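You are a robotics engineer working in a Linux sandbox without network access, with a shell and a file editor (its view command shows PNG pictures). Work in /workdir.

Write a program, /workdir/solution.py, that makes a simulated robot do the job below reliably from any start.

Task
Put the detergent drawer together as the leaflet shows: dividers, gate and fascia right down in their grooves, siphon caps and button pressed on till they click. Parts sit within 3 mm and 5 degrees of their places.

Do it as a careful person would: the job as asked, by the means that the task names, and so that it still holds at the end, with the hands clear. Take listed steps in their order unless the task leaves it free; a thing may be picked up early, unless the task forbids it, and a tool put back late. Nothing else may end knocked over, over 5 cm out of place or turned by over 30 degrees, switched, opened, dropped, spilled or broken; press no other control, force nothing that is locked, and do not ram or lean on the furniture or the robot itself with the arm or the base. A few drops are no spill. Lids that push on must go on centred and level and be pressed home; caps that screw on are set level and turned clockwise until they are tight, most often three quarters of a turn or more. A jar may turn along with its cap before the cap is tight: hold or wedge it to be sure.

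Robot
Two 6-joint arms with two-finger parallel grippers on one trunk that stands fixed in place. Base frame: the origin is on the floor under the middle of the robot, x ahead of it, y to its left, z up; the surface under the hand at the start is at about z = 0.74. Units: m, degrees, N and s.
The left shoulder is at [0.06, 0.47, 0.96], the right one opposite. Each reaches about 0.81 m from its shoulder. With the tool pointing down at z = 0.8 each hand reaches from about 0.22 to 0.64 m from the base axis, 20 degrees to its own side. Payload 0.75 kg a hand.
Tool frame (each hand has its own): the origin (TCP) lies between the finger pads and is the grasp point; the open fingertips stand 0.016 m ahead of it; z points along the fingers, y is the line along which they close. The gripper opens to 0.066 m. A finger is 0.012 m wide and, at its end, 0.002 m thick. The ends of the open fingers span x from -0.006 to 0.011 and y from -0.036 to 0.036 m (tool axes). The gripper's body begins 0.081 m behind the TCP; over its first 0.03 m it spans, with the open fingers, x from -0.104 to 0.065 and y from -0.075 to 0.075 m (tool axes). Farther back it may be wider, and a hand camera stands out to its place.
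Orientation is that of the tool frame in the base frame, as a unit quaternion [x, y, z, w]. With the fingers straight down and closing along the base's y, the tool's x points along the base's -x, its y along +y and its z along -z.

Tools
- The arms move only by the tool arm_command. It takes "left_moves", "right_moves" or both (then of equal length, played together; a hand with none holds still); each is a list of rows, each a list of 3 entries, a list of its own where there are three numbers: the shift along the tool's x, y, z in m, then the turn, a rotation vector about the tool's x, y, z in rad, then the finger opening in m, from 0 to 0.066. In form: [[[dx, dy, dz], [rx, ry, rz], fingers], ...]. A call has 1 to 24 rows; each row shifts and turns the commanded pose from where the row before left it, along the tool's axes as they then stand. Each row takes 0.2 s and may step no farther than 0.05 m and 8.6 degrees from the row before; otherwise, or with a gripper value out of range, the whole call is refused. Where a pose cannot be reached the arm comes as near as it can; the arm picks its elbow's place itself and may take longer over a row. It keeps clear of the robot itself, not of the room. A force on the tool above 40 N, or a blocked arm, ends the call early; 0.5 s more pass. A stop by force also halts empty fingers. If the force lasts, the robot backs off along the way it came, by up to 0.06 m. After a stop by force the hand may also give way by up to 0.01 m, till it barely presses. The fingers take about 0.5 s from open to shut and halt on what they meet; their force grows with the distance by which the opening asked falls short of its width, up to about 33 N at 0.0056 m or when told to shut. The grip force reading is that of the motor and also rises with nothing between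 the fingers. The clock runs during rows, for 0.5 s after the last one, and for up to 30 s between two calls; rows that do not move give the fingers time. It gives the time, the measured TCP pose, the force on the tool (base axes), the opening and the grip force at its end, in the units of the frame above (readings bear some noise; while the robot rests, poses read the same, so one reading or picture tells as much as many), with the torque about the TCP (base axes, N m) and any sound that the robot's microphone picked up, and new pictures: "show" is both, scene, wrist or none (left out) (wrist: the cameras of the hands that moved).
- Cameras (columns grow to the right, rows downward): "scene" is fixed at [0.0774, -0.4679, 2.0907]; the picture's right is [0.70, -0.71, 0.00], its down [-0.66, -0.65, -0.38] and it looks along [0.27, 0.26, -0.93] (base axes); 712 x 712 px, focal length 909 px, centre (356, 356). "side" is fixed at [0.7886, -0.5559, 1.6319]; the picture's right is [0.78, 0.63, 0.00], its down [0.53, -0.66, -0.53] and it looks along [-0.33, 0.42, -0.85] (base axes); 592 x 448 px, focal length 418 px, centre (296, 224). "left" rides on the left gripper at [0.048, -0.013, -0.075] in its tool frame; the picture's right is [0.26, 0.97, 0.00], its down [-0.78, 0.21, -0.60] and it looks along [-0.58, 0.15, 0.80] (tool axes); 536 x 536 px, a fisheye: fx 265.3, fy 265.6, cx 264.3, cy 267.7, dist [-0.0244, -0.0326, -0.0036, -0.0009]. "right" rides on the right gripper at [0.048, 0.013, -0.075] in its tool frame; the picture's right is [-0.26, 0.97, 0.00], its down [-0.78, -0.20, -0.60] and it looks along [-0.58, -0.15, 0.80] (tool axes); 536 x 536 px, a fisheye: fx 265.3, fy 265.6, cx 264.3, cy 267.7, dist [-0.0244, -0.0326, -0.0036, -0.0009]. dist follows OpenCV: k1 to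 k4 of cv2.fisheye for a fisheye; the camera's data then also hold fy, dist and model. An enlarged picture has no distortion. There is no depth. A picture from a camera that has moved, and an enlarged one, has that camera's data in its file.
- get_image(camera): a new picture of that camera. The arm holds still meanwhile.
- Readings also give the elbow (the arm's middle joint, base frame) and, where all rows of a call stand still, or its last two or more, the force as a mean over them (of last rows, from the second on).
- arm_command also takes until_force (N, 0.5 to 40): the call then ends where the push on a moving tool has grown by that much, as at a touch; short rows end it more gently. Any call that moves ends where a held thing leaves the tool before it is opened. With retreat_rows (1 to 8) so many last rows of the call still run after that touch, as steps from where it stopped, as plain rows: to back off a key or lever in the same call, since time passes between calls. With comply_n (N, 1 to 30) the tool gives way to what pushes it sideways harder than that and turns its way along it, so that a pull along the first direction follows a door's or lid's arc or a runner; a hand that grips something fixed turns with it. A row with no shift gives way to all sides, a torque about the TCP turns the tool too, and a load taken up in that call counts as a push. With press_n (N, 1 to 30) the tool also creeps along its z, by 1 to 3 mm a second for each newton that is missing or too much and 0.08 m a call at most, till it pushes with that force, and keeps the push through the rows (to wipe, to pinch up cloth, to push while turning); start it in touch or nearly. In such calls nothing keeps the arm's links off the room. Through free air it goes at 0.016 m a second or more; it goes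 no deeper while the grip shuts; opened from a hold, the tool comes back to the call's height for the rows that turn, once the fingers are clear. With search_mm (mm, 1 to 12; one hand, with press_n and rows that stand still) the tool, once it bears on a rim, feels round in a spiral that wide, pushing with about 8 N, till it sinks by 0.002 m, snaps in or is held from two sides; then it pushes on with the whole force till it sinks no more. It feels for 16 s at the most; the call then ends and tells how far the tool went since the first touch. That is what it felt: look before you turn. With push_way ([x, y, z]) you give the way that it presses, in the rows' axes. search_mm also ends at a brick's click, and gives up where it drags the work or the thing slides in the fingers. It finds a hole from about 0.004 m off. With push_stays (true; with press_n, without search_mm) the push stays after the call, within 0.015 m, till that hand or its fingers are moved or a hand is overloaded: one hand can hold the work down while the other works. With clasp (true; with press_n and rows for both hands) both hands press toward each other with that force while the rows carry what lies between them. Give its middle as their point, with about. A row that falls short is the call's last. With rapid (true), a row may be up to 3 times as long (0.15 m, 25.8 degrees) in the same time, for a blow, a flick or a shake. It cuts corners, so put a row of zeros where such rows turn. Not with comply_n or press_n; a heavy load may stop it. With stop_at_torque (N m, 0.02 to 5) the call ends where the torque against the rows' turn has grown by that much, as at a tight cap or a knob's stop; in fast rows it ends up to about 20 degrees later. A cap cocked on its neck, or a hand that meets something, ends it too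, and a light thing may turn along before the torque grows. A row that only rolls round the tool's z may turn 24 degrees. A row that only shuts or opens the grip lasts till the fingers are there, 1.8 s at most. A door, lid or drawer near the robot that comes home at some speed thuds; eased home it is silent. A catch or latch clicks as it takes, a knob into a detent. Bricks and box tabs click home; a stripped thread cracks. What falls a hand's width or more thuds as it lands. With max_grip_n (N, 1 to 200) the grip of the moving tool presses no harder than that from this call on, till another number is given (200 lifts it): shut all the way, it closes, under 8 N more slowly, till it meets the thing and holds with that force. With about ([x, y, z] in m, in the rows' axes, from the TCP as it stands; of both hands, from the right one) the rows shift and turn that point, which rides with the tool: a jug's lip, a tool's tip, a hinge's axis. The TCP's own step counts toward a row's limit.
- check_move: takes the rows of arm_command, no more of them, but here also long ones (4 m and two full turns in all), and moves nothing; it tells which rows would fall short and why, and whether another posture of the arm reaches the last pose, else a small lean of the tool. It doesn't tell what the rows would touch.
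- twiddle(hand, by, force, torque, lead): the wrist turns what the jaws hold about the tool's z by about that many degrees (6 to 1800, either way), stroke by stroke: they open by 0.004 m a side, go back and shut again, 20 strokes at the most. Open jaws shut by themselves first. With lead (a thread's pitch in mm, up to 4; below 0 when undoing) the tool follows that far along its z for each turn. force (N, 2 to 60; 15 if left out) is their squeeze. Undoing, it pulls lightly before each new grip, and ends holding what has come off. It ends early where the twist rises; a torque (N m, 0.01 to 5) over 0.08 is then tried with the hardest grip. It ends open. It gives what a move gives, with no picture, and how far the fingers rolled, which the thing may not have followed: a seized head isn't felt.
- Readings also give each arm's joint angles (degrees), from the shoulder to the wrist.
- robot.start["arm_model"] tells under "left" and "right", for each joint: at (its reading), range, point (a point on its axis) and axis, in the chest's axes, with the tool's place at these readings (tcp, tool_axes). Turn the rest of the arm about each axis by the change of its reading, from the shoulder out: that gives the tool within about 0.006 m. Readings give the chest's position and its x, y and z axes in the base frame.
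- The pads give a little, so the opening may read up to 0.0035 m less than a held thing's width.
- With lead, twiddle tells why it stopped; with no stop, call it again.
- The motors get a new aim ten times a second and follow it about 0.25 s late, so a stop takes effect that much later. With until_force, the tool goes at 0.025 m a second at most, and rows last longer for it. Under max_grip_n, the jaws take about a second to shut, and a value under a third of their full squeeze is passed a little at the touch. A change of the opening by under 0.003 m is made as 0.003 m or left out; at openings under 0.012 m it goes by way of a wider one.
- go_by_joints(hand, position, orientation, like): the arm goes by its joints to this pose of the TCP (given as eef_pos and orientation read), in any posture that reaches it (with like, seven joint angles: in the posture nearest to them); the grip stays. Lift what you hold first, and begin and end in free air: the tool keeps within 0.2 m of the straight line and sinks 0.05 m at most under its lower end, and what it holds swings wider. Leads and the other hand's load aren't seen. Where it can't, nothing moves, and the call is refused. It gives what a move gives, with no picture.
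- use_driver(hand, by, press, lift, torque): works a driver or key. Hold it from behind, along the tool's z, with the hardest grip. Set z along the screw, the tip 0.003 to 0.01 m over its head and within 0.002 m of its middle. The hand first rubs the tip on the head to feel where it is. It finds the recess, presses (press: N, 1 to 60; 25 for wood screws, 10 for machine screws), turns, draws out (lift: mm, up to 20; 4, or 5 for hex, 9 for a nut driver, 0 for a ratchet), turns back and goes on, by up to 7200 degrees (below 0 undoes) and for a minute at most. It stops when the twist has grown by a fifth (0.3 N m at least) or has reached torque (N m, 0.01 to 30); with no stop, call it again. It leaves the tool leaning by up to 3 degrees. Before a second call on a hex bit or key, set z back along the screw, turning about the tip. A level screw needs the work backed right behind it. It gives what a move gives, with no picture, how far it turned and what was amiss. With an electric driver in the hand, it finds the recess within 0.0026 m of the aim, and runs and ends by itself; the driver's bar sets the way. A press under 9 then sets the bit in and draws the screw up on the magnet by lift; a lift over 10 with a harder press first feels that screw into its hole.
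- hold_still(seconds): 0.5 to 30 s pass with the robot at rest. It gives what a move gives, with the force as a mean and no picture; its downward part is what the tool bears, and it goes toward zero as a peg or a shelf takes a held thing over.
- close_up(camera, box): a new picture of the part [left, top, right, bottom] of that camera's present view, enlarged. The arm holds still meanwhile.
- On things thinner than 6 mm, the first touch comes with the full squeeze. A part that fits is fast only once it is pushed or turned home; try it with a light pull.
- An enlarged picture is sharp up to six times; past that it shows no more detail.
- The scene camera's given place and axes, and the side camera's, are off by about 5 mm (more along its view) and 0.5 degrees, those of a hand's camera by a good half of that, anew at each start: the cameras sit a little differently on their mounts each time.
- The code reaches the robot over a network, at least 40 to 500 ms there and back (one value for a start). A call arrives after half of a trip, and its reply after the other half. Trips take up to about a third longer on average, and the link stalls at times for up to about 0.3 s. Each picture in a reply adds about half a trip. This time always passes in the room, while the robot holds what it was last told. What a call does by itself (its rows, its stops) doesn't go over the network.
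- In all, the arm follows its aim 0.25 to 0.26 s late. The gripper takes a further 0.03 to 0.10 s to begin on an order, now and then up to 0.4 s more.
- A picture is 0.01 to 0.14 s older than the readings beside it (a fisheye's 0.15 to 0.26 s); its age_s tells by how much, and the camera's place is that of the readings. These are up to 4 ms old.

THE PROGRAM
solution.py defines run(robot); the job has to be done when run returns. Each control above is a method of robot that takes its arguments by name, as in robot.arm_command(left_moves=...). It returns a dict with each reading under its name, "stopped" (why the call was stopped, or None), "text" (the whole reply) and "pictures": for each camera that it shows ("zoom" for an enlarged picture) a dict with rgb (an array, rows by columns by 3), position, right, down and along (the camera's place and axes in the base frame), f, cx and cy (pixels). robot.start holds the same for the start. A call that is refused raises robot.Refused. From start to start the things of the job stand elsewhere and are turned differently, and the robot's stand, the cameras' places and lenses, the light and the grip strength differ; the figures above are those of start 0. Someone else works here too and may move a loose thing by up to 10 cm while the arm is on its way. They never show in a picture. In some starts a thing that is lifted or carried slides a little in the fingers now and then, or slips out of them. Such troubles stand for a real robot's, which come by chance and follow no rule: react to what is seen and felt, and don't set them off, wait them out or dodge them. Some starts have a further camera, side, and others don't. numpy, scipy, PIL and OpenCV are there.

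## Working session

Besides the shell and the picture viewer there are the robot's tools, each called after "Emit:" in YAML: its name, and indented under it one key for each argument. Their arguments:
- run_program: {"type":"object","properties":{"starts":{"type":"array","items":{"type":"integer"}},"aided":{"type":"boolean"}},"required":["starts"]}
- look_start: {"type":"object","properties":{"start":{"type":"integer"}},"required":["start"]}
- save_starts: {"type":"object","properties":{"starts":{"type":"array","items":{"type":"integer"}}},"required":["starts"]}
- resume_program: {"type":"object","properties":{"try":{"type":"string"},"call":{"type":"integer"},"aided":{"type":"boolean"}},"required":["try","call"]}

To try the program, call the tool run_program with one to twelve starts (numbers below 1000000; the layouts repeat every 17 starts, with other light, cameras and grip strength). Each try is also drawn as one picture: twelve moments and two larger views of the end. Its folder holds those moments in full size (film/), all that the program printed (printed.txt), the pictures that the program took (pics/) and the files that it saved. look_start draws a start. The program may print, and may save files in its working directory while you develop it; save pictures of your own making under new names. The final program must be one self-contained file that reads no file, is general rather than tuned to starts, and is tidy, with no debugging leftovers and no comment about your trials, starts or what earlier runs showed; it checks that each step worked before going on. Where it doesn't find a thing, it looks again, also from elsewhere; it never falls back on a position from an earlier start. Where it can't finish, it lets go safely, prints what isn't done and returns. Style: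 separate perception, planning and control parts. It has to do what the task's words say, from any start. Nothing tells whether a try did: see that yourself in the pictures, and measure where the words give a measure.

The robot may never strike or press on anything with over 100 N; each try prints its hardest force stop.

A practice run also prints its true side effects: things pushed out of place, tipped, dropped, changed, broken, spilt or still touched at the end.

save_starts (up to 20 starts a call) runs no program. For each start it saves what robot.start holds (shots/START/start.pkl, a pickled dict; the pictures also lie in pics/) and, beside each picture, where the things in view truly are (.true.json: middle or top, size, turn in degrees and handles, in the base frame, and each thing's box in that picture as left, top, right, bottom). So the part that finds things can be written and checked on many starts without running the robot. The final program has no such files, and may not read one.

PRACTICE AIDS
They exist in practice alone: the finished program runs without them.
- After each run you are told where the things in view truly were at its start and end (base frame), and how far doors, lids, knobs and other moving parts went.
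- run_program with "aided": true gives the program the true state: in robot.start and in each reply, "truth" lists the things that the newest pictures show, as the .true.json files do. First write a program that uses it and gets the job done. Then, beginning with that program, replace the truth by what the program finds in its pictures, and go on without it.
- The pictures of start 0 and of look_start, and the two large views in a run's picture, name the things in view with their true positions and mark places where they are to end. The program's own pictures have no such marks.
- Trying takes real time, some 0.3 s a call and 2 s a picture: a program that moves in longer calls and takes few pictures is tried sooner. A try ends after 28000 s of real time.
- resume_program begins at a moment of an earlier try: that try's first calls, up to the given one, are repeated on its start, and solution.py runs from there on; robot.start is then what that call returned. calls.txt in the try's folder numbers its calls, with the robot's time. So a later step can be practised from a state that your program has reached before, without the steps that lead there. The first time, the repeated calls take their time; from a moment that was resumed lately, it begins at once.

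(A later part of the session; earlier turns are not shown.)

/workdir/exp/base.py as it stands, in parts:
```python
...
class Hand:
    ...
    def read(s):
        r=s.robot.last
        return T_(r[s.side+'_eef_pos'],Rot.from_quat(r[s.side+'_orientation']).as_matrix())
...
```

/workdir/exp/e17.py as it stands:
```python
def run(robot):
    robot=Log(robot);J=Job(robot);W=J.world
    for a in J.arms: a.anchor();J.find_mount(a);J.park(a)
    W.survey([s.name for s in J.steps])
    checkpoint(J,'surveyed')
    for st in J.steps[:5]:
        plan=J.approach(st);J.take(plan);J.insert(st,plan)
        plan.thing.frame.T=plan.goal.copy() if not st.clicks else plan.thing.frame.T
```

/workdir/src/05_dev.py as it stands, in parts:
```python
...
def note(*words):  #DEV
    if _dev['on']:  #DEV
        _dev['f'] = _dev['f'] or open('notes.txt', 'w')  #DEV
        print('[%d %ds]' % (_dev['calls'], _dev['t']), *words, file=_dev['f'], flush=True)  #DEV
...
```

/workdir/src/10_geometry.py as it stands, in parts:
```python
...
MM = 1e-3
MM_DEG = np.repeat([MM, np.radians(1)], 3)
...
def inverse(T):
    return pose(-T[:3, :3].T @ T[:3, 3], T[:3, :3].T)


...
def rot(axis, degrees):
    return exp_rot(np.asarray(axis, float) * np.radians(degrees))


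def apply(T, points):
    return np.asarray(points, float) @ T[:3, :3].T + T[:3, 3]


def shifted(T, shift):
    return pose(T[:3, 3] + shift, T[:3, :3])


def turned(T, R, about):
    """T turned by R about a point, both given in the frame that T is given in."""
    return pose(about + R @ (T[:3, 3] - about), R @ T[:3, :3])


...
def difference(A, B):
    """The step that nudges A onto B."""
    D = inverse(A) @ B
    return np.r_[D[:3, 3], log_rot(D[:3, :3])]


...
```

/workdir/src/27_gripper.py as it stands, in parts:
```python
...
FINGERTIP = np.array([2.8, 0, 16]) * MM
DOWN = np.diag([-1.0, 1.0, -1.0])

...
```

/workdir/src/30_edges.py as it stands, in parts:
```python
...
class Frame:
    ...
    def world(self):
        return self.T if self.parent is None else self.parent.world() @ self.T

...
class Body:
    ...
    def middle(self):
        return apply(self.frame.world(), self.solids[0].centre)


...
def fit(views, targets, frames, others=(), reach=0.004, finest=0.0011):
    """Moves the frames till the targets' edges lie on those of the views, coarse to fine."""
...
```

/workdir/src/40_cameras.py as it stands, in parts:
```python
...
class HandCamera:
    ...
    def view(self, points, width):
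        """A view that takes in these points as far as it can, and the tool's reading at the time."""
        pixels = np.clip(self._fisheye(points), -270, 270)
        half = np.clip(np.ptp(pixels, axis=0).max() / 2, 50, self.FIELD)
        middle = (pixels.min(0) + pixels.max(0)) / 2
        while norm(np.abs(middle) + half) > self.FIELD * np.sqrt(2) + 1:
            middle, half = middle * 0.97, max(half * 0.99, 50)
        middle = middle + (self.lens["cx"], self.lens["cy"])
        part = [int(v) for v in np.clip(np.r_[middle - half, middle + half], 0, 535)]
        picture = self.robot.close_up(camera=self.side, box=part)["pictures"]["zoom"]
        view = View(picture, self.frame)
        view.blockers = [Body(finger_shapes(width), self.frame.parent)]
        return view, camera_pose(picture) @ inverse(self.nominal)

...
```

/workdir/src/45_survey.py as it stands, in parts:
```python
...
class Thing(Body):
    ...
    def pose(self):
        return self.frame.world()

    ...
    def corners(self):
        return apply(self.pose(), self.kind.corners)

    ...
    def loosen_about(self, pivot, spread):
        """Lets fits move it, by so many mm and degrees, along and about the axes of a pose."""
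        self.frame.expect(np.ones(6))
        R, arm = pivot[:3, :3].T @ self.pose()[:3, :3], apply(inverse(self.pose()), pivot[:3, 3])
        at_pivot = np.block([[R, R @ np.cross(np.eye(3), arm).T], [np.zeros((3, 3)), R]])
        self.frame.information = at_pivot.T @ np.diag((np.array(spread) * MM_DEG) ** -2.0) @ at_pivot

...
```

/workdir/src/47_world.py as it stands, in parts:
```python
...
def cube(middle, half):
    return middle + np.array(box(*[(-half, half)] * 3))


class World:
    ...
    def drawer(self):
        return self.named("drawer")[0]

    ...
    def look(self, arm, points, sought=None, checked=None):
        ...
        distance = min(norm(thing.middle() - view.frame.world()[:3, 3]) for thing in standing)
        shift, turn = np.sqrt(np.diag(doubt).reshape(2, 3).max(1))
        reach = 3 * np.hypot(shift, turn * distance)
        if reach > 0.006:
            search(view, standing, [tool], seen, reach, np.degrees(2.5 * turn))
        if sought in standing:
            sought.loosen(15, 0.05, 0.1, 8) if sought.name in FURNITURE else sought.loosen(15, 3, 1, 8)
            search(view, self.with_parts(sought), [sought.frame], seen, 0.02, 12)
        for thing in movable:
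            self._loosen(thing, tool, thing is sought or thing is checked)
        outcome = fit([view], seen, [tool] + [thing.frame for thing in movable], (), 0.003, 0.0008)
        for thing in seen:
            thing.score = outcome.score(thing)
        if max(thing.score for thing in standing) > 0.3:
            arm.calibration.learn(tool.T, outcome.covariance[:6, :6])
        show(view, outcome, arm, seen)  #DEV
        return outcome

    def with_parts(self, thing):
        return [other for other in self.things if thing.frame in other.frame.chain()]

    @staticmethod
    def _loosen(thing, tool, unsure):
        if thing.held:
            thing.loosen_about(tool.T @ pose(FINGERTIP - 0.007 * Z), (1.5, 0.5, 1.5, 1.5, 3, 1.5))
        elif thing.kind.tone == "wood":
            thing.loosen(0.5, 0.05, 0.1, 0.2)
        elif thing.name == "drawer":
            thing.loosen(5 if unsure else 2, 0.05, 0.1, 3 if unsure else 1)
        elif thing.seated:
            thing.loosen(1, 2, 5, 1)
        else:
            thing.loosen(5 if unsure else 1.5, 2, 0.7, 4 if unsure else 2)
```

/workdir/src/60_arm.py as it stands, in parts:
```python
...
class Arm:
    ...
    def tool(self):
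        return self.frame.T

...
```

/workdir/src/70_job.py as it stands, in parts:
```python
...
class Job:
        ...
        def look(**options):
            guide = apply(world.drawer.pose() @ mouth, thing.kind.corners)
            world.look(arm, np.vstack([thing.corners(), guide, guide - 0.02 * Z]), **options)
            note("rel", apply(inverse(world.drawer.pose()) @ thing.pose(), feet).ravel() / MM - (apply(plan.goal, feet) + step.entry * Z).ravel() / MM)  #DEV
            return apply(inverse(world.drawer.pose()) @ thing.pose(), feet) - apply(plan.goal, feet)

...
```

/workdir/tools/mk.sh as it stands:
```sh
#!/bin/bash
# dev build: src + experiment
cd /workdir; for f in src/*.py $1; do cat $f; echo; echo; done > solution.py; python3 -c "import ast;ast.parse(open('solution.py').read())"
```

```bash
cd /workdir && cat src/50_planning.py src/60_arm.py src/70_job.py
```

```text
# ======================================================================================
# Planning
# ======================================================================================

class Relief:
    """How high things stand over each spot of the table."""

    LOW, SHAPE = np.array([-0.1, -0.9]), (1100, 1700)

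    def __init__(self, bodies):
        self.height = np.full(self.SHAPE, TABLE, np.float32)
        for body in bodies:
            for solid in body.solids:
                self._add(solid, body.frame.world())
        self._grown = {}

    def _add(self, solid, T):
        corners = (apply(T, solid.corners)[:, :2] - self.LOW) / MM
        low = np.clip(np.floor(corners.min(0)), 0, self.SHAPE).astype(int)
        high = np.clip(np.ceil(corners.max(0)) + 1, 0, self.SHAPE).astype(int)
        spots = np.moveaxis(np.mgrid[low[0]:high[0], low[1]:high[1]], 0, -1) * MM + self.LOW
        normals = solid.normals @ T[:3, :3].T
        room = solid.offsets + normals @ T[:3, 3] - spots @ normals[:, :2].T
        slope = np.where(np.abs(normals[:, 2]) < 1e-6, 1e-6, normals[:, 2])
        top, bottom = (room / slope)[..., slope > 0].min(-1), (room / slope)[..., slope < 0].max(-1)
        patch = self.height[low[0]:high[0], low[1]:high[1]]
        patch[:] = np.where(top >= bottom, np.maximum(patch, top), patch)

    def under(self, points, margin):
        """The greatest height within so many millimetres of each point."""
        if margin not in self._grown:
            disc = cv2.getStructuringElement(cv2.MORPH_ELLIPSE, (2 * margin + 1,) * 2)
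            self._grown[margin] = cv2.dilate(self.height, disc)
        cells = np.clip(np.rint((points[..., :2] - self.LOW) / MM).astype(int), 0, np.array(self.SHAPE) - 1)
        return self._grown[margin][cells[..., 0], cells[..., 1]]

    def overlap(self, poses, points, margin):
        """For each pose, how far these points of it must rise to be clear."""
        placed = points @ np.swapaxes(poses[:, :3, :3], 1, 2) + poses[:, None, :3, 3]
        return (self.under(placed, margin) - placed[..., 2]).max(1)

    def rise(self, tools, openings, margin):
        """For each tool pose, how far the gripper must rise to be clear, by a margin in millimetres."""
        gaps = np.broadcast_to(openings, len(tools))[:, None, None] / 2 * FINGER_SIDES[:, None] * Y
        return np.maximum(self.overlap(tools, FINGER_POINTS + gaps, margin),
                          self.overlap(tools, HAND_POINTS, 6 + margin) + (2 + margin) * MM)


MARGINS = (1, 2, 4)
LEAST_SLACK = 8.0
ROOM_TO_TAKE, ROOM_TO_LEAVE = 0.013, 0.010


def lean(tools):
    return np.degrees(np.arccos(np.clip(-tools[..., 2, 2], -1, 1)))


def reach_quality(arm, tools):
    """From 0 for poses that the arm takes with ease, down to -inf for those out of its reach."""
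    slack = np.inf
    for lift in (0, 0.05):
        raised = tools.copy()
        raised[..., 2, 3] += lift
        slack = np.minimum(slack, arm.kinematics.slack(arm.kinematics.solve(raised)))
    return np.where(slack > LEAST_SLACK, -3 * (1 - ramp(slack, LEAST_SLACK, 22)) ** 2 - (lean(tools) / 50) ** 2, -np.inf)


def level_enough(tools):
    return (lean(tools) < 62) & (np.abs(tools[..., 2, 1]) < 0.35)


def taking_quality(tools, grips, around, with_it):
    """How freely the gripper gets to these grips; around is the relief without the thing."""
    quality = np.full(len(tools), -np.inf)
    rows = np.flatnonzero(level_enough(tools) & (grips.widths + 0.008 < WIDEST))
    for margin in MARGINS:
        if len(rows):
            wide = np.minimum(grips.widths[rows] + ROOM_TO_TAKE, WIDEST)
            rise = np.maximum(with_it.rise(tools[rows], wide, margin), around.rise(tools[rows], grips.widths[rows], margin))
            rows = rows[rise < 0.0007]
            quality[rows] = -2.0 / margin
    return quality - grips.penalties - 4 * np.abs(tools[:, 2, 1])


def leaving_quality(tools, widths, around, limit):
    """How freely the gripper can let go at these poses or at most limit above them, and how far above."""
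    quality, height = np.full(len(tools), -np.inf), np.zeros(len(tools))
    rows = np.flatnonzero(level_enough(tools))
    for margin in MARGINS:
        if len(rows):
            rise = np.max([around.rise(tools[rows], widths[rows] + room, margin) for room in (0, ROOM_TO_LEAVE)], 0)
            rows, rise = rows[rise < limit], np.maximum(rise[rise < limit], 0)
            value = -2.0 / margin - 1.5 * rise / limit
            better = value > quality[rows]
            quality[rows[better]], height[rows[better]] = value[better], rise[better]
    return quality, height


def sight_quality(arm, name, grips):
    """How well the hand's camera sees the foot of a thing held so."""
    kind = KINDS[name]
    foot = kind.corners[kind.corners[:, 2] < kind.corners[:, 2].min() + 0.007]
    points = (foot - grips.poses[:, None, :3, 3]) @ grips.poses[:, :3, :3]
    eye, axis = arm.camera.nominal[:3, 3], arm.camera.nominal[:3, 2]
    rays = unit(points - eye)
    ahead = np.cross(rays, FINGERTIP + 0.005 * X - eye)[..., 1] < 0
    angle = np.where(ahead, np.degrees(np.arccos(rays @ axis)), 90).min(1)
    return -4 * ramp(angle, 35, 60)


class Plan:
    """Which arm takes a thing with which grip, where it is to go, and how high above that it is let go."""

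    def __init__(self, quality, arm, thing, grip, goal, rise):
        self.quality, self.arm, self.thing, self.goal, self.rise = quality, arm, thing, goal, rise
        self.grip, self.width = grip.poses, grip.widths


def plan_step(arms, step, things, drawer, bodies):
    """The best way to take one of these things to the step's seat, or None."""
    best, with_it = None, Relief(bodies)
    for thing in things:
        around = Relief([body for body in bodies if body is not thing])
        grips = GRIPS[thing.name]
        taking = taking_quality(thing.pose() @ grips.poses, grips, around, with_it)
        grips, taking = grips[taking > -np.inf], taking[taking > -np.inf]
        for twin in thing.kind.twins if len(grips) else ():
            tools = drawer.pose() @ step.seat @ twin @ grips.poses
            leaving, rise = leaving_quality(tools, grips.widths, around, step.release)
            for arm in arms:
                quality = (taking + leaving + reach_quality(arm, thing.pose() @ grips.poses) + reach_quality(arm, tools)
                           + sight_quality(arm, thing.name, grips))
                k = quality.argmax()
                if quality[k] > (best.quality if best else -np.inf):
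                    best = Plan(quality[k], arm, thing, grips[k], step.seat @ twin, rise[k])
    return best


def plan_way(arm, goal, relief):
    """Joint postures that take the tool, and what it holds, up, across and down to a pose."""
    def postures(a, b):
        count = int(np.abs((b - a) / np.radians([6, 5, 6, 7, 7, 7.5])).max()) + 1
        return [a + (b - a) * (k + 1) / count for k in range(count)]

    def upright(a, b):
        count = int(abs(b[2, 3] - a[2, 3]) / 0.02) + 1
        return [arm.calibration.joints_for(between(a, b, (k + 1) / count)) for k in range(count)]

    start = arm.tool()
    lowest = min(start[2, 3], goal[2, 3])
    for height in np.arange(lowest, max(TABLE + 0.3, lowest + 0.01), 0.02):
        first, last = (shifted(T, Z * max(height - T[2, 3], 0)) for T in (start, goal))
        across = postures(arm.calibration.joints_for(first), arm.calibration.joints_for(last))
        tools = np.array([first] + [arm.calibration.true_pose(q) for q in across])
        tools = np.array([between(a, b, share) for a, b in zip(tools, tools[1:]) for share in (0, 0.5)] + [last])
        rise = relief.rise(tools, arm.opening, 14)
        if arm.holds:
            rise = np.maximum(rise, relief.overlap(tools @ arm.holds.frame.T, arm.holds.kind.skin, 14))
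        if rise.max() < -0.025:
            break
    return (upright(start, first) if height > start[2, 3] else []) + across + (
        upright(last, goal) if height > goal[2, 3] else [])
# ======================================================================================
# Control: one arm
# ======================================================================================

class Arm:
    """Moves one tool to true poses, through its calibration and against its joints' friction."""

    def __init__(self, robot, side):
        self.robot, self.side = robot, side
        start, model = robot.start, robot.start["arm_model"][side]
        self.kinematics = Kinematics(model, np.array(start["chest position"]))
        reading = pose(start[side + "_eef_pos"], Rotation.from_matrix(np.transpose(model["tool_axes"])).as_matrix())
        self.q = self.kinematics.solve(reading)
        self.calibration = Calibration(self.kinematics, self.q)
        self.frame = Frame(reading)
        self.camera = HandCamera(robot, side, self.frame, reading)
        self.command, self.reply = reading, start
        self.opening = self.width = min(start[side + "_width"], WIDEST)
        self.holds, self.sounds, self.trim = None, "", np.zeros(6)
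        inward = rot(Z, -92 if side == "left" else 92)
        self.rest = pose(self.kinematics.shoulder + inward @ (0.25, 0, 0.11), inward @ DOWN)

    def tool(self):
        return self.frame.T

    def force(self):
        return np.array(self.reply.get(self.side + "_mean force", self.reply[self.side + "_wrist_force"]))

    def take_reading(self, reading):
        self.q = self.kinematics.solve(reading)
        self.calibration.move_to(self.q)
        self.frame.T = self.calibration.true_pose(self.q)

    def reading_for(self, T):
        return self.kinematics.forward(self.calibration.joints_for(T))

    def _read(self, reply):
        self.reply, self.width = reply, reply[self.side + "_width"]
        self.sounds += " ".join(line for line in reply["text"].splitlines() if line.startswith("sound"))
        if "sound" in reply["text"]: note("SOUND", [l for l in reply["text"].splitlines() if "sound" in l])  #DEV
        R = Rotation.from_quat(reply[self.side + "_orientation"]).as_matrix()
        self.take_reading(pose(reply[self.side + "_eef_pos"], R))

    def _call(self, rows, **options):
        """Plays rows; tells whether they ran to their end."""
        self._read(self.robot.arm_command(**{self.side + "_moves": rows}, **options))
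        if self.reply["stopped"]:
            note("stopped", self.side, self.reply["stopped"], self.force(), self.reply["text"].split("chest axes")[1].split("\n", 1)[1:])  #DEV
            self.command = self.kinematics.forward(self.q)
        return not self.reply["stopped"]

    def send(self, commands, **options):
        """Takes the commanded pose through these poses, one a row as far as their steps allow."""
        rows, ends = [], [self.command]
        for goal in commands:
            start = ends[-1]
            distance, angle = gap(start, goal)
            count = int(max(distance / 0.048, angle / 8.3)) + 1
            for k in range(count):
                end = between(start, goal, (k + 1) / count)
                step = np.round(difference(ends[-1], end), 4)
                rows.append([step[:3].tolist(), step[3:].tolist(), self.opening])
                ends.append(nudged(ends[-1], step))
        for first in range(0, len(rows), 24):
            self.command = ends[min(first + 24, len(rows))]
            if not self._call(rows[first:first + 24], **options):
                return False
        return True

    def grip(self, opening):
        self.opening = float(np.clip(opening, 0, WIDEST))
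        self.send([self.command] * 2)

    def softness(self, q):
        """For each joint: how far it sags from its command, and how far friction makes it trail."""
        T, points, _ = self.kinematics.links(q)
        lever = norm((0.6 * points[3] + 0.4 * T[:3, 3] - points[0])[:2])
        return (np.radians([0, 2.5 * lever - 0.2, 0.5, 0, 0.05, 0]),
                np.radians([0.12, 1.3 * lever + 0.08, 0.4, 0.15, 0.15, 0.05]))

    def anchor(self):
        """Gives the arm its present pose as an absolute command, from which rows can be counted."""
        T = self.kinematics.forward(self.q - self.softness(self.q)[0])
        self._read(self.robot.go_by_joints(hand=self.side, position=T[:3, 3].tolist(),
                                           orientation=Rotation.from_matrix(T[:3, :3]).as_quat().tolist(),
                                           like=self.reply[self.side + "_joint angles"]))
        self.command = T

    def follow(self, path, ease=True):
        """Goes through joint postures, one a row, and then eases the strain on the joints."""
        path = np.array(path)
        ways = np.clip(np.diff(np.vstack([self.q, path]), axis=0) * len(path) / np.radians(0.06), -1, 1)
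        strained = [(self.q, 0.7 * ways[0]), *zip(path, ways)]
        if ease:
            strained += [strained[-1]] * 2 + [(path[-1], 0)]
        commands = []
        for q, way in strained:
            sag, drag = self.softness(q)
            commands.append(self.kinematics.forward(q - sag + way * drag))
        return self.send(commands)

    def line(self, goal, speed=0.06, ease=True):
        """Takes the tool along a straight line, at about this speed."""
        start = self.tool()
        distance, angle = gap(start, goal)
        count = int(max(distance, np.radians(angle) * 0.25) / (0.2 * speed)) + 1
        path = [self.calibration.joints_for(between(start, goal, (k + 1) / count)) for k in range(count)]
        return self.follow(path, ease)

    def aim(self, goal, way, point, gain, back=0.012):
        """Backs off, comes onto the goal along a way, and trims the next try by the miss of a point of the tool."""
        target = turned(shifted(goal, self.trim[:3]), exp_rot(self.trim[3:]), apply(goal, point) + self.trim[:3])
        distances = np.r_[back, np.linspace(back, 0, int(back / 0.003) + 1)]
        if not self.follow([self.calibration.joints_for(shifted(target, -d * way)) for d in distances], ease=False):
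            raise Trouble("the arm was stopped")
        miss = np.r_[apply(goal, point) - apply(self.tool(), point), log_rot(goal[:3, :3] @ self.tool()[:3, :3].T)]
        note("  aim", miss / MM_DEG, self.force())  #DEV
        self.trim = np.clip(self.trim + gain * miss, -6 * MM_DEG * (1, 1, 1, 0.3, 0.3, 0.3), 6 * MM_DEG * (1, 1, 1, 0.3, 0.3, 0.3))

    def advance(self, shift, speed=0.01, **options):
        """Goes on by a shift, leaving the strain in the joints as it is."""
        shift = self.reading_for(shifted(self.tool(), shift))[:3, 3] - self.reading_for(self.tool())[:3, 3]
        count = int(norm(shift) / (0.2 * speed)) + 1
        return self.send([shifted(self.command, shift * (k + 1) / count) for k in range(count)], **options)

    def press(self, force, seconds):
        """Pushes straight down with this force."""
        way = self.reading_for(shifted(self.tool(), -0.01 * Z))[:3, 3] - self.reading_for(self.tool())[:3, 3]
        return self.send([self.command] * int(seconds / 0.2), press_n=force,
                         push_way=unit(way @ self.command[:3, :3]).tolist())
# ======================================================================================
# Control: the job
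# ======================================================================================

class Job:
    def __init__(self, robot):
        self.robot, self.world = robot, World(robot)
        self.arms = [Arm(robot, "left"), Arm(robot, "right")]
        self.steps = leaflet_steps()

    def go(self, arm, goal):
        arm.trim = np.zeros(6)
        if not arm.follow(plan_way(arm, goal, Relief(self.world.obstacles()))):
            raise Trouble("the arm was stopped on its way")

    def park(self, arm):
        if gap(arm.tool(), arm.rest)[0] > 0.03:
            self.go(arm, arm.rest)

    def find_mount(self, arm):
        views, widths = [], []
        for opening in (0.02, 0.045):
            arm.grip(opening)
            views.append(arm.camera.view(apply(arm.tool(), box((-0.02, 0.02), (-0.035, 0.035), (0, 0.02))), arm.width)[0])
            widths.append(arm.width)
        arm.camera.find_mount(views, widths)

    def take(self, plan):
        arm, thing, world = plan.arm, plan.thing, self.world
        arm.grip(plan.width + ROOM_TO_TAKE)
        pads = lambda: apply(thing.pose() @ plan.grip, FINGERTIP)
        arm.line(shifted(thing.pose() @ plan.grip, 0.028 * Z))
        world.look(arm, cube(pads(), 0.035), sought=thing)
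        for tries in range(6):
            arm.aim(shifted(thing.pose() @ plan.grip, 0.002 * Z * (tries == 0)), -Z, FINGERTIP, 0.7)
            if tries == 0:
                world.look(arm, cube(pads(), 0.03))
            miss = difference(arm.tool() @ pose(FINGERTIP), thing.pose() @ plan.grip @ pose(FINGERTIP)) / MM_DEG
            note("take miss", miss)  #DEV
            if np.abs(miss[:3]).max() < 1.1 + tries / 5:
                break
        arm.grip(0)
        note("gripped", arm.width, arm.reply[arm.side + "_grip_force"])  #DEV
        held = inverse(arm.tool()) @ thing.pose()
        pad, planned = FINGERTIP - 0.007 * Z, inverse(plan.grip)
        held = turned(held, exp_rot(np.cross(held[:3, :3] @ plan.grip[:3, 1], Y)), pad)
        held = shifted(held, -Y * apply(held, apply(plan.grip, pad))[1])
        thing.attach(arm.frame, held)
        thing.held, arm.holds = True, thing
        arm.line(shifted(arm.tool(), 0.04 * Z), 0.04)
        world.look(arm, thing.corners())
        note("in hand", difference(held, thing.frame.T) / MM_DEG, arm.width)  #DEV

    def approach(self, step):
        world = self.world
        plan = plan_step(self.arms, step, [t for t in world.named(step.name) if not t.seated], world.drawer, world.obstacles())
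        arm, thing = plan.arm, plan.thing
        for other in self.arms:
            if other is not arm:
                self.park(other)
        arm.grip(WIDEST)
        self.go(arm, shifted(thing.pose() @ plan.grip, 0.07 * Z))
        world.look(arm, cube(thing.middle(), 0.1), sought=thing)
        thing.square_up()
        plan = plan_step([arm], step, [thing], world.drawer, world.obstacles())
        note("plan", step.name, arm.side, round(plan.quality, 2), "lean", lean(thing.pose() @ plan.grip).round(), plan.grip[:3, 3] / MM, "rise", plan.rise)  #DEV
        self.go(arm, shifted(thing.pose() @ plan.grip, 0.07 * Z))
        return plan

    def insert(self, step, plan):
        """Starts the held part in its guide and slides it down as far as the fingers have room."""
        arm, thing, world = plan.arm, plan.thing, self.world
        mouth, feet = step.at_mouth(plan.goal), step.feet(plan.goal)

        def tool_for(T, back=0.0):
            return world.drawer.pose() @ shifted(T, -back * step.way) @ inverse(thing.frame.T)

        def off_line():
            """How far the feet, going on as they are, would miss their marks, in shares of the play."""
            misses = apply(inverse(world.drawer.pose()) @ thing.pose(), feet) - apply(mouth, feet)
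            return np.abs((misses - misses[:, 2:] / step.way[2] * step.way)[:, :2] / step.play).max()

        def look(**options):
            guide = apply(world.drawer.pose() @ mouth, thing.kind.corners)
            world.look(arm, np.vstack([thing.corners(), guide, guide - 0.02 * Z]), **options)
            note("rel", apply(inverse(world.drawer.pose()) @ thing.pose(), feet).ravel() / MM - (apply(plan.goal, feet) + step.entry * Z).ravel() / MM)  #DEV
            return apply(inverse(world.drawer.pose()) @ thing.pose(), feet) - apply(plan.goal, feet)

        self.go(arm, tool_for(mouth, 0.035))
        look(sought=world.drawer)
        checkpoint(self, "hover", plan=plan)  #DEV
        for _ in range(5):
            way, pivot = world.drawer.pose()[:3, :3] @ step.way, apply(thing.frame.T, feet.mean(0))
            arm.aim(tool_for(mouth, 0.009), way, pivot, 0.9)
            look()
            for tries in range(14):
                arm.aim(tool_for(mouth, 0.003 / -way[2]), way, pivot, 0.45)
                if off_line() < 1 + tries / 14:
                    look()
                    if off_line() < 1.15 + tries / 14:
                        break
            low = apply(inverse(world.drawer.pose()) @ thing.pose(), feet[0]) - apply(mouth, feet[0])
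            arm.advance(way * (low[2] + step.depth) / -way[2])
            offsets = look()
            if offsets[:, 2].max() < step.entry - 0.0012 and np.abs(offsets[:, :2]).max() < 0.0035:
                break
            arm.line(shifted(arm.tool(), 0.02 * Z), 0.03)
            arm.line(tool_for(mouth, 0.035))
            look(sought=world.drawer)
        else:
            raise Trouble("the part does not enter its guide")
        around = Relief(world.obstacles())
        rise = max(around.rise(tool_for(plan.goal)[None], plan.width + room, 2)[0] for room in (0, ROOM_TO_LEAVE))
        arm.line(tool_for(shifted(plan.goal, Z * np.clip(rise, 0.0005, step.release))), 0.02)
        look()
        note("down", rise, arm.force())  #DEV
        arm.grip(plan.width + ROOM_TO_LEAVE)
        thing.attach(world.drawer.frame, inverse(world.drawer.pose()) @ thing.pose())
        thing.held, thing.seated, arm.holds, step.thing = False, True, None, thing
        arm.line(shifted(arm.tool(), 0.035 * Z))
        world.look(arm, thing.corners(), checked=thing)
        note("left at", difference(plan.goal, thing.frame.T) / MM_DEG)  #DEV
        checkpoint(self, "released", plan=plan)  #DEV
```

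```bash
cd /workdir && cat tools/dev.py tools/mont.py && ls runs/021_start8 | head -80 | tr '\n' ' ' && ls runs/021_start8/pics | tr '\n' ' ' | cut -c1-1500 && cut -c1-170 runs/021_start8/notes.txt | grep -v "steer\|  aim" | head -90
```

```text
import glob, json, os, sys, pickle
import numpy as np, cv2
np.set_printoptions(precision=3,suppress=True,linewidth=170)
def load_src(upto='99'):
    g={'__name__':'sol'}
    for f in sorted(glob.glob('/workdir/src/*.py')):
        if os.path.basename(f)[:2]<=upto: exec(compile(open(f).read(),f,'exec'),g)
    g.pop('__name__');return g
def pic(path):
    d=json.load(open(path[:-4]+'.json'));d['rgb']=cv2.imread(path)[:,:,::-1].copy();d['path']=path
    return d
def campose(p):
    T=np.eye(4);R=np.c_[p['right'],p['down'],p['along']];u,_,v=np.linalg.svd(R);T[:3,:3]=u@v;T[:3,3]=p['position'];return T
def draw(view,groups,scale=1,crop=None):
    im=cv2.resize(view.rgb[:,:,::-1],None,fx=scale,fy=scale,interpolation=cv2.INTER_CUBIC)
    for g in groups:
        if g.view is not view: continue
        T=g.body.frame.world();px=view.project(g.points@T[:3,:3].T+T[:3,3]);s=g.support(1.2*g.pitch)
        for p,q in zip(px,s):
            c=(0,200,0) if q>0.4 else (0,0,255)
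            cv2.circle(im,tuple(int(v) for v in ((p+0.5)*scale-0.5)*16),int(16*max(1,scale*0.6)),c,-1,cv2.LINE_AA,4)
    return im
def readlog(run):
    out=[];f=open(run+'/log.pkl','rb')
    while True:
        try: out.append(pickle.load(f))
        except EOFError: return out
sys.path.insert(0,'/workdir/tools')
from mont import mont
import sys, cv2, numpy as np
def mont(ims, cols, out, size=None):
    ims=[cv2.imread(i) if isinstance(i,str) else i for i in ims]
    if size: ims=[cv2.resize(i,(size,int(size*i.shape[0]/i.shape[1])),interpolation=cv2.INTER_AREA) for i in ims]
    h=max(i.shape[0] for i in ims); w=max(i.shape[1] for i in ims)
    rows=(len(ims)+cols-1)//cols
    M=np.zeros((rows*h,cols*w,3),np.uint8)
    for k,i in enumerate(ims):
        M[k//cols*h:k//cols*h+i.shape[0],k%cols*w:k%cols*w+i.shape[1]]=i
    cv2.imwrite(out,M)
if __name__=='__main__':
    mont(sys.argv[4:],int(sys.argv[2]),sys.argv[1],int(sys.argv[3]) or None)
calls.txt film film.png log.pkl look001.jpg look001.pkl look002.jpg look002.pkl look003.jpg look003.pkl look004.jpg look004.pkl look005.jpg look005.pkl look006.jpg look006.pkl look007.jpg look007.pkl look008.jpg look008.pkl look009.jpg look009.pkl look010.jpg look010.pkl look011.jpg look011.pkl look012.jpg look012.pkl look013.jpg look013.pkl look014.jpg look014.pkl look015.jpg look015.pkl look016.jpg look016.pkl look017.jpg look017.pkl look018.jpg look018.pkl look019.jpg look019.pkl look020.jpg look020.pkl look021.jpg look021.pkl look022.jpg look022.pkl look023.jpg look023.pkl look024.jpg look024.pkl look025.jpg look025.pkl look026.jpg look026.pkl look027.jpg look027.pkl look028.jpg look028.pkl look029.jpg look029.pkl look030.jpg look030.pkl look031.jpg look031.pkl look032.jpg look032.pkl look033.jpg look033.pkl look034.jpg look034.pkl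 look035.jpg look035.pkl look036.jpg look036.pkl look037.jpg look037.pkl look038.jpg look038.pkl 020_zoom.json 020_zoom.png 026_zoom.json 026_zoom.png 031_zoom.json 031_zoom.png 034_zoom.json 034_zoom.png 036_zoom.json 036_zoom.png 039_zoom.json 039_zoom.png 042_zoom.json 042_zoom.png 046_zoom.json 046_zoom.png 048_zoom.json 048_zoom.png 067_zoom.json 067_zoom.png 103_zoom.json 103_zoom.png 106_zoom.json 106_zoom.png 109_zoom.json 109_zoom.png 116_zoom.json 116_zoom.png 120_zoom.json 120_zoom.png 123_zoom.json 123_zoom.png 125_zoom.json 125_zoom.png 127_zoom.json 127_zoom.png 131_zoom.json 131_zoom.png 136_zoom.json 136_zoom.png 138_zoom.json 138_zoom.png 147_zoom.json 147_zoom.png 171_zoom.json 171_zoom.png 175_zoom.json 175_zoom.png 177_zoom.json 177_zoom.png 193_zoom.json 193_zoom.png 220_zoom.json 220_zoom.png 222_zoom.json 222_zoom.png 225_zoom.json 225_zoom.png 230_zoom.json 230_zoom.png 236_zoom.json 236_zoom.png 238_zoom.json 238_zoom.png 240_zoom.json 240_zoom.png 243_zoom.json 243_zoom.png 245_zoom.json 245_zoom.png 248_zoom.json 248_zoom.png 254_zoom.json 254_zoom.png 280_zoom.json 280_zoom.png 283_zoom.json 283_zoom.png 285_zoom.json 285_zoom.png 301_zoom.json 301_zoom.png 339_zoom.json 339_zoom.png 342_zoom.json 342_zoom.png 344_zoom.json 344_zoom.png 359_zoom.json 359_zoom.png 383_zoom.json 383_zoom.png 387_zoom.json 387_zoom.png 389_zoom.json 389_zoom.png 404_zoom.json 404_zoom.png 437_zoom.json 437_zoom.png 440_zoom.json 440_zoom.png 442_zoom.json 442_zoom.png 458_zoom.json 458_zoom.png 495_zoom.json 495_zoom.png 498_zoom.json 498_zoom.png 
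[21 34s] look 1 [ 3.69 -0.26 -0.67  0.13  0.63  0.75] drawe:0.66 sipho:0.83 cover:0.30 cap:0.55 cap:0.61 butto:0.46 long :0.83
[21 34s] plan long divider right -1.64 lean 23.0 [19.27  0.   40.4 ] rise 0.0
[25 41s] look 2 [-0.38 -0.73  0.05 -0.73 -0.2  -0.19] sipho:0.75 cover:0.67 long :0.81
[27 44s] look 3 [-0.07  0.23  0.06 -0.35 -0.13 -0.09] sipho:0.86 cover:0.59 long :0.79
[27 44s] take miss [ 2.78 -1.22 -4.05 -0.29  0.35  0.05]
[29 47s] look 4 [-0.   -0.05 -0.04 -0.05  0.01  0.  ] sipho:0.87 cover:0.59 long :0.81
[29 47s] take miss [ 2.97 -0.63 -3.91 -0.41  0.41  0.07]
[31 50s] look 5 [ 0.03  0.11  0.   -0.04  0.03 -0.01] sipho:0.86 cover:0.60 long :0.81
[31 50s] take miss [ 2.23 -0.57 -3.98 -0.35  0.38  0.22]
[32 52s] gripped 0.0022 33.0
[34 55s] look 6 [0.09 0.7  0.29 0.78 0.37 0.23] sipho:0.74 cover:0.52 cap:0.70 cap:0.53 long :0.71
[34 55s] in hand [ 5.43  0.16 -5.01 -0.53 -6.54 -0.2 ] 0.0018
[36 60s] look 7 [ 2.32 -1.52  0.09  0.57  0.15  0.18] drawe:0.77 divid:0.82 gate:0.53 long :0.71 fasci:0.35 short:0.59 short:0.77
[36 60s] rel [-20.91   1.04  20.52 -20.89  -1.37  22.91]
[36 60s] checkpoint hover
[38 63s] look 8 [ 0.03 -0.26 -0.01  0.03  0.03  0.02] drawe:0.77 divid:0.78 gate:0.35 long :0.70 short:0.74
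[38 63s] rel [-7.36 -0.39  2.26 -7.35 -1.57  3.6 ]
[53 82s] look 9 [ 0.02 -0.02  0.07  0.08  0.06  0.04] drawe:0.78 divid:0.80 gate:0.43 long :0.72 short:0.75
[53 82s] rel [-6.82  2.    5.81 -6.65  2.25 14.41]
[83 121s] look 10 [ 0.76 -0.52  0.43  0.04 -0.07 -0.02] drawe:0.78 divid:0.71 gate:0.27 long :0.70 short:0.66
[83 121s] rel [ 1.37  0.24 -9.79  1.47 -0.55 -3.26]
[85 125s] look 11 [-0.92 -0.14 -0.4   0.19  0.37 -0.01] drawe:0.15 divid:0.65 sipho:0.00 long :0.61
[85 125s] rel [  1.4    5.93 -41.72   1.43   4.96 -44.68]
[85 125s] down -0.019342585834861484 [-1.1 -0.2  4.9]
[88 129s] look 12 [-0.41 -0.36 -0.41 -0.07 -0.08  0.4 ] drawe:0.29 divid:0.65 long :0.68 short:0.51
[88 129s] left at [ 1.69  3.15 -1.12 -0.08 -1.74  0.43]
[88 129s] checkpoint released
[93 146s] look 13 [ 3.89  3.49  3.61 -2.68 -1.89  0.96] drawe:0.54 divid:0.70 gate:0.46 fasci:0.62 short:0.69 short:0.59
[93 146s] plan short divider left -1.79 lean 23.0 [ 5.27  0.   40.4 ] rise 0.0
[97 153s] look 14 [ 0.06 -0.18  0.78 -0.4  -0.32 -0.25] divid:0.61 fasci:0.48 short:0.64
[99 157s] look 15 [ 0.26  0.54  0.13  0.05 -0.16  0.01] divid:0.66 fasci:0.47 short:0.57
[99 157s] take miss [2.95 2.93 0.77 0.42 0.68 0.1 ]
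[101 159s] look 16 [ 0.12  0.05  0.03  0.11 -0.07  0.02] divid:0.67 fasci:0.50 short:0.51
[101 159s] take miss [ 2.93  4.6   2.38 -0.16  0.39 -0.1 ]
[103 162s] look 17 [-0.03 -0.19  0.03 -0.15  0.08 -0.02] divid:0.73 fasci:0.54 short:0.42
[103 162s] take miss [ 3.83  4.02  2.96 -1.52  0.56 -0.64]
[104 164s] gripped 0.0018 33.1
[106 167s] look 18 [ 0.45  0.87 -0.43 -0.41  0.1  -0.28] divid:0.43 fasci:0.39 short:0.58
[106 167s] in hand [-0.17  0.2   1.22  0.45  0.58  0.34] 0.0018
[110 181s] look 19 [-1.05  1.2  -0.87 -0.42  0.02 -0.07] drawe:0.68 short:0.62
[110 181s] rel [ 4.27 25.02 22.31  4.99 24.81 26.98]
[110 181s] checkpoint hover
[112 183s] look 20 [ 0.37 -0.01 -0.92  0.18  0.08  0.1 ] drawe:0.62 short:0.55
[112 183s] rel [ 1.66 13.15  4.2   2.04 12.94  9.  ]
[120 193s] look 21 [ 0.11  0.17 -0.26  0.02 -0.1   0.01] drawe:0.63 short:0.53
[120 193s] rel [ 1.43  6.75  4.89  1.82  6.5  10.05]
[142 221s] look 22 [-0.09 -0.03  0.27 -0.07 -0.02 -0.03] drawe:0.67 long :0.48 short:0.59
[142 221s] rel [ 1.39  2.12 -2.31  2.1   1.91  2.38]
[145 227s] look 23 [-0.04 -0.08  0.1  -0.08 -0.08 -0.04] drawe:0.70 short:0.71
[145 227s] rel [ 3.23 25.88 21.09  3.39 25.69 25.59]
[147 229s] look 24 [ 0.04  0.03 -0.21  0.   -0.06  0.01] drawe:0.66 short:0.59
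[147 229s] rel [ 2.3  12.25  3.62  2.62 12.08  7.79]
[162 248s] look 25 [ 0.07  0.12 -0.19  0.05 -0.03  0.02] drawe:0.68 short:0.64
[162 248s] rel [ 1.24  5.31  6.47  1.53  5.13 10.82]
[186 278s] look 26 [ 1.27 -0.6   1.29 -0.07 -0.15  0.  ] drawe:0.70 long :0.63 short:0.66
[186 278s] rel [ 0.12 -0.15 -7.83  0.42 -0.34 -3.27]
[188 282s] look 27 [-0.58 -0.8  -0.76  0.15  0.03 -0.16] drawe:0.70 long :0.45 short:0.41
[188 282s] rel [  0.38   0.28 -36.16  -0.16   0.27 -36.78]
[188 282s] down 0.008302646632255217 [-1.   0.8 -0.1]
[191 287s] look 28 [ 0.17 -0.21 -0.2  -0.05  0.07 -0.05] drawe:0.54 short:0.57
[191 287s] left at [-1.63 -1.37  3.69 -1.53 -1.07  0.44]
[191 287s] checkpoint released
[195 298s] look 29 [ 2.25  1.08 -0.51  0.6   0.83  0.08] drawe:0.68 divid:0.86 long :0.87 fasci:0.71 short:0.50 short:0.51
[195 298s] plan short divider left -5.46 lean 38.0 [ 6.48  0.   38.85] rise 0.005563681286743782
[200 311s] look 30 [-0.09 -2.35 -0.11 -0.25  0.49 -0.18] drawe:0.62 divid:0.75 short:0.71
[202 314s] look 31 [ 0.01 -0.55  0.61 -0.62  0.15 -0.2 ] drawe:0.60 divid:0.69 short:0.56
[202 314s] take miss [ 0.5  -1.16 -2.03  0.33  0.49  0.05]
[204 317s] look 32 [-0.26 -0.06  0.01 -0.15  0.03 -0.04] drawe:0.62 divid:0.66 short:0.62
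[204 317s] take miss [-0.91 -1.27 -1.22  0.13 -0.18 -0.11]
[205 319s] gripped 0.0018 32.3
[207 322s] look 33 [ 0.52 -1.26 -1.09  0.33 -0.13 -0.5 ] drawe:0.73 divid:0.79 short:0.36
[207 322s] in hand [-1.14  0.36 -0.94  0.46  4.09  0.76] 0.0018
[209 327s] look 34 [-0.24 -0.02 -0.15  0.02 -0.03 -0.03] drawe:0.82 short:0.52
[209 327s] rel [ 2.75 26.95 24.37  2.1  26.6  30.45]
[209 327s] checkpoint hover
[211 330s] look 35 [ 0.82 -1.06 -1.04  0.12 -0.18  0.13] drawe:0.73 short:0.53
[211 330s] rel [-1.93 13.06  0.51 -1.84 12.89  4.77]
[217 337s] look 36 [-0.4   0.78  1.15  0.22 -0.11  0.13] drawe:0.69 short:0.52
[217 337s] rel [2.07 6.67 3.15 1.81 6.41 8.39]
[241 368s] look 37 [-0.07  0.18 -0.18  0.18 -0.07  0.1 ] drawe:0.72 short:0.44
[241 368s] rel [ 2.49  0.25 -5.3   2.14 -0.5   3.58]
[244 373s] look 38 [-0.32 -0.    0.66 -0.06 -0.   -0.04] drawe:0.83 short:0.51
[244 373s] rel [ 0.51 26.27 23.98  0.47 26.1  28.2 ]
[246 376s] look 39 [-0.09 -0.77 -0.74  0.02 -0.12  0.11] drawe:0.64 short:0.53
[246 376s] rel [-3.28 10.75 -0.03 -2.86 10.58  4.27]
[261 395s] look 40 [ 0.    0.04  0.26 -0.1   0.01 -0.06] drawe:0.64 short:0.55
[261 395s] rel [ 4.05 10.94 14.44  4.67 10.72 19.12]
[297 441s] look 41 [ 0.26  0.49 -0.49  0.24 -0.06  0.12] drawe:0.68 short:0.42
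[297 441s] rel [ 2.86  2.16 -2.99  2.52  1.69  4.05]
[300 446s] look 42 [-0.28  0.28  0.46  0.02 -0.02 -0.02] drawe:0.82 short:0.50
```

```bash
cd /workdir && python3 - <<'E'
import re
p='src/40_cameras.py';s=open(p).read()
s=s.replace("half = np.clip(np.ptp(pixels, axis=0).max() / 2, 50, self.FIELD)","half = np.clip(np.ptp(pixels, axis=0).max() / 2 + 30, 50, self.FIELD)")
open(p,'w').write(s)
p='src/27_gripper.py';s=open(p).read()
s=s.replace("DOWN = np.diag","PADS = np.array([2.8, 0, 9]) * MM\nDOWN = np.diag")
open(p,'w').write(s)
p='src/47_world.py';s=open(p).read()
s=s.replace("""        for thing in movable:
            self._loosen(thing, tool, thing is sought or thing is checked)
""","""        if sought and arm.holds in seen:
            self._find_in_hand(view, arm.holds, seen)
        for thing in movable:
            self._loosen(thing, tool, thing is sought or thing is checked)
""")
s=s.replace("""    @staticmethod
    def _loosen(thing, tool, unsure):
        if thing.held:
            thing.loosen_about(tool.T @ pose(FINGERTIP - 0.007 * Z), (1.5, 0.5, 1.5, 1.5, 3, 1.5))
""","""    @staticmethod
    def _find_in_hand(view, thing, others):
        \"\"\"A held thing may have slid or turned between the pads.\"\"\"
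        T, best = thing.frame.T, (-np.inf, thing.frame.T)
        thing.loosen_about(thing.frame.parent.T @ pose(PADS), (3, 0.5, 2, 1.5, 6, 1.5))
        for angle, across, along in itertools.product((0, -4, 4, -9, 9), (0, -4, 4), (0, 4)):
            thing.frame.T = turned(shifted(T, np.array([across, 0, along]) * MM), rot(Y, angle), PADS)
            outcome = fit([view], [thing], [thing.frame], others, 0.002, 0.001)
            change = difference(T, thing.frame.T)
            merit = outcome.merit(thing) - min(change @ thing.frame.information @ change, 2.0) * 1.5
            best = max(best, (merit, thing.frame.T), key=lambda rival: rival[0])
        thing.frame.T = best[1]
        note("  in hand", difference(T @ inverse(T) @ pose(PADS), best[1] @ inverse(T) @ pose(PADS)) / MM_DEG)  #DEV

    @staticmethod
    def _loosen(thing, tool, unsure):
        if thing.held:
            thing.loosen_about(tool.T @ pose(PADS), (1.0, 0.5, 0.8, 1.2, 2, 1.2))
""")
open(p,'w').write(s)
p='src/70_job.py';s=open(p).read()
s=s.replace("pad, planned = FINGERTIP - 0.007 * Z, inverse(plan.grip)","pad = PADS")
s=s.replace("""        world.look(arm, thing.corners())
        note("in hand", difference(held, thing.frame.T) / MM_DEG, arm.width)  #DEV
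""","""        world.look(arm, thing.corners(), sought=thing)
""")
s=s.replace("""            guide = apply(world.drawer.pose() @ mouth, thing.kind.corners)
            world.look(arm, np.vstack([thing.corners(), guide, guide - 0.02 * Z]), **options)
""","""            guide = apply(world.drawer.pose() @ plan.goal, thing.kind.corners)
            world.look(arm, np.vstack([thing.corners(), guide, cube(guide.mean(0), 0.04)]), **options)
""")
s=s.replace("            offsets = look()\n","            offsets = look(sought=world.drawer)\n")
s=s.replace("""0.02)
        look()
""","""0.02)
        look(sought=world.drawer)
""")
s=s.replace("world.look(arm, thing.corners(), checked=thing)","world.look(arm, cube(thing.middle(), 0.06), sought=world.drawer, checked=thing)")
open(p,'w').write(s)
E
tools/mk.sh exp/e17.py
```

```text
(no output)
```

Emit:
run_program:
  starts: [8]
  aided: true

```text
start 8: the program crashed; ended at 780 s after 322 calls; force stops 0; side effects: none; picture: runs/023_start8/film.png
truly, at the start (base frame, m): detergent drawer middle [0.449, -0.004, 0.764], turned -99.0 degrees; long divider middle [0.477, -0.29, 0.771], turned -88.0 degrees; short divider middle [0.42, 0.249, 0.771], turned -89.0 degrees; short divider middle [0.421, 0.184, 0.771], turned -89.0 degrees; liquid gate middle [0.31, 0.215, 0.776], turned -89.0 degrees; softener cover middle [0.393, -0.221, 0.759], turned 90.0 degrees; drawer fascia middle [0.369, 0.316, 0.784], turned -89.0 degrees; siphon cap middle [0.295, -0.18, 0.757], turned -47.0 degrees; siphon cap middle [0.296, -0.282, 0.757], turned 143.0 degrees; release button middle [0.404, -0.403, 0.757], turned -68.0 degrees; divider board middle [0.37, 0.254, 0.75], turned -89.0 degrees; drawer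 leaflet middle [0.679, 0.007, 0.873], turned -92.0 degrees; yellow t-shirt middle [0.625, 0.514, 0.775], its own corners (two of the hem, then the upper outer ends) [[0.63, 0.594, 0.742], [0.648, 0.518, 0.741], [0.527, 0.497, 0.741], [0.698, 0.574, 0.743]], the middle of its top edge [0.572, 0.422, 0.742], 17% lying open; siphon board middle [0.392, -0.293, 0.751], turned -88.0 degrees
truly, at the end (base frame, m): detergent drawer middle [0.447, -0.012, 0.764], turned -99.0 degrees; long divider middle [0.447, -0.012, 0.766], turned -99.0 degrees; short divider middle [0.481, 0.019, 0.766], turned 82.0 degrees; short divider middle [0.469, -0.054, 0.766], turned 81.0 degrees; liquid gate middle [0.421, 0.002, 0.771], turned 81.0 degrees; softener cover middle [0.393, -0.221, 0.759], turned 90.0 degrees; drawer fascia middle [0.369, 0.316, 0.784], turned -89.0 degrees; siphon cap middle [0.294, -0.18, 0.757], turned -157.0 degrees; siphon cap middle [0.296, -0.284, 0.757], turned -119.0 degrees; release button middle [0.404, -0.403, 0.757], turned -69.0 degrees; siphon board middle [0.392, -0.293, 0.751], turned -88.0 degrees; drawer leaflet middle [0.679, 0.007, 0.873], turned -92.0 degrees
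Traceback (most recent call last):
  File "solution.py", line 1911, in run
    plan=J.approach(st);J.take(plan);J.insert(st,plan)
                                     ~~~~~~~~^^^^^^^^^
  File "solution.py", line 1890, in insert
    raise Trouble("the part does not enter its guide")
<run_path>.Trouble: the part does not enter its guide
```

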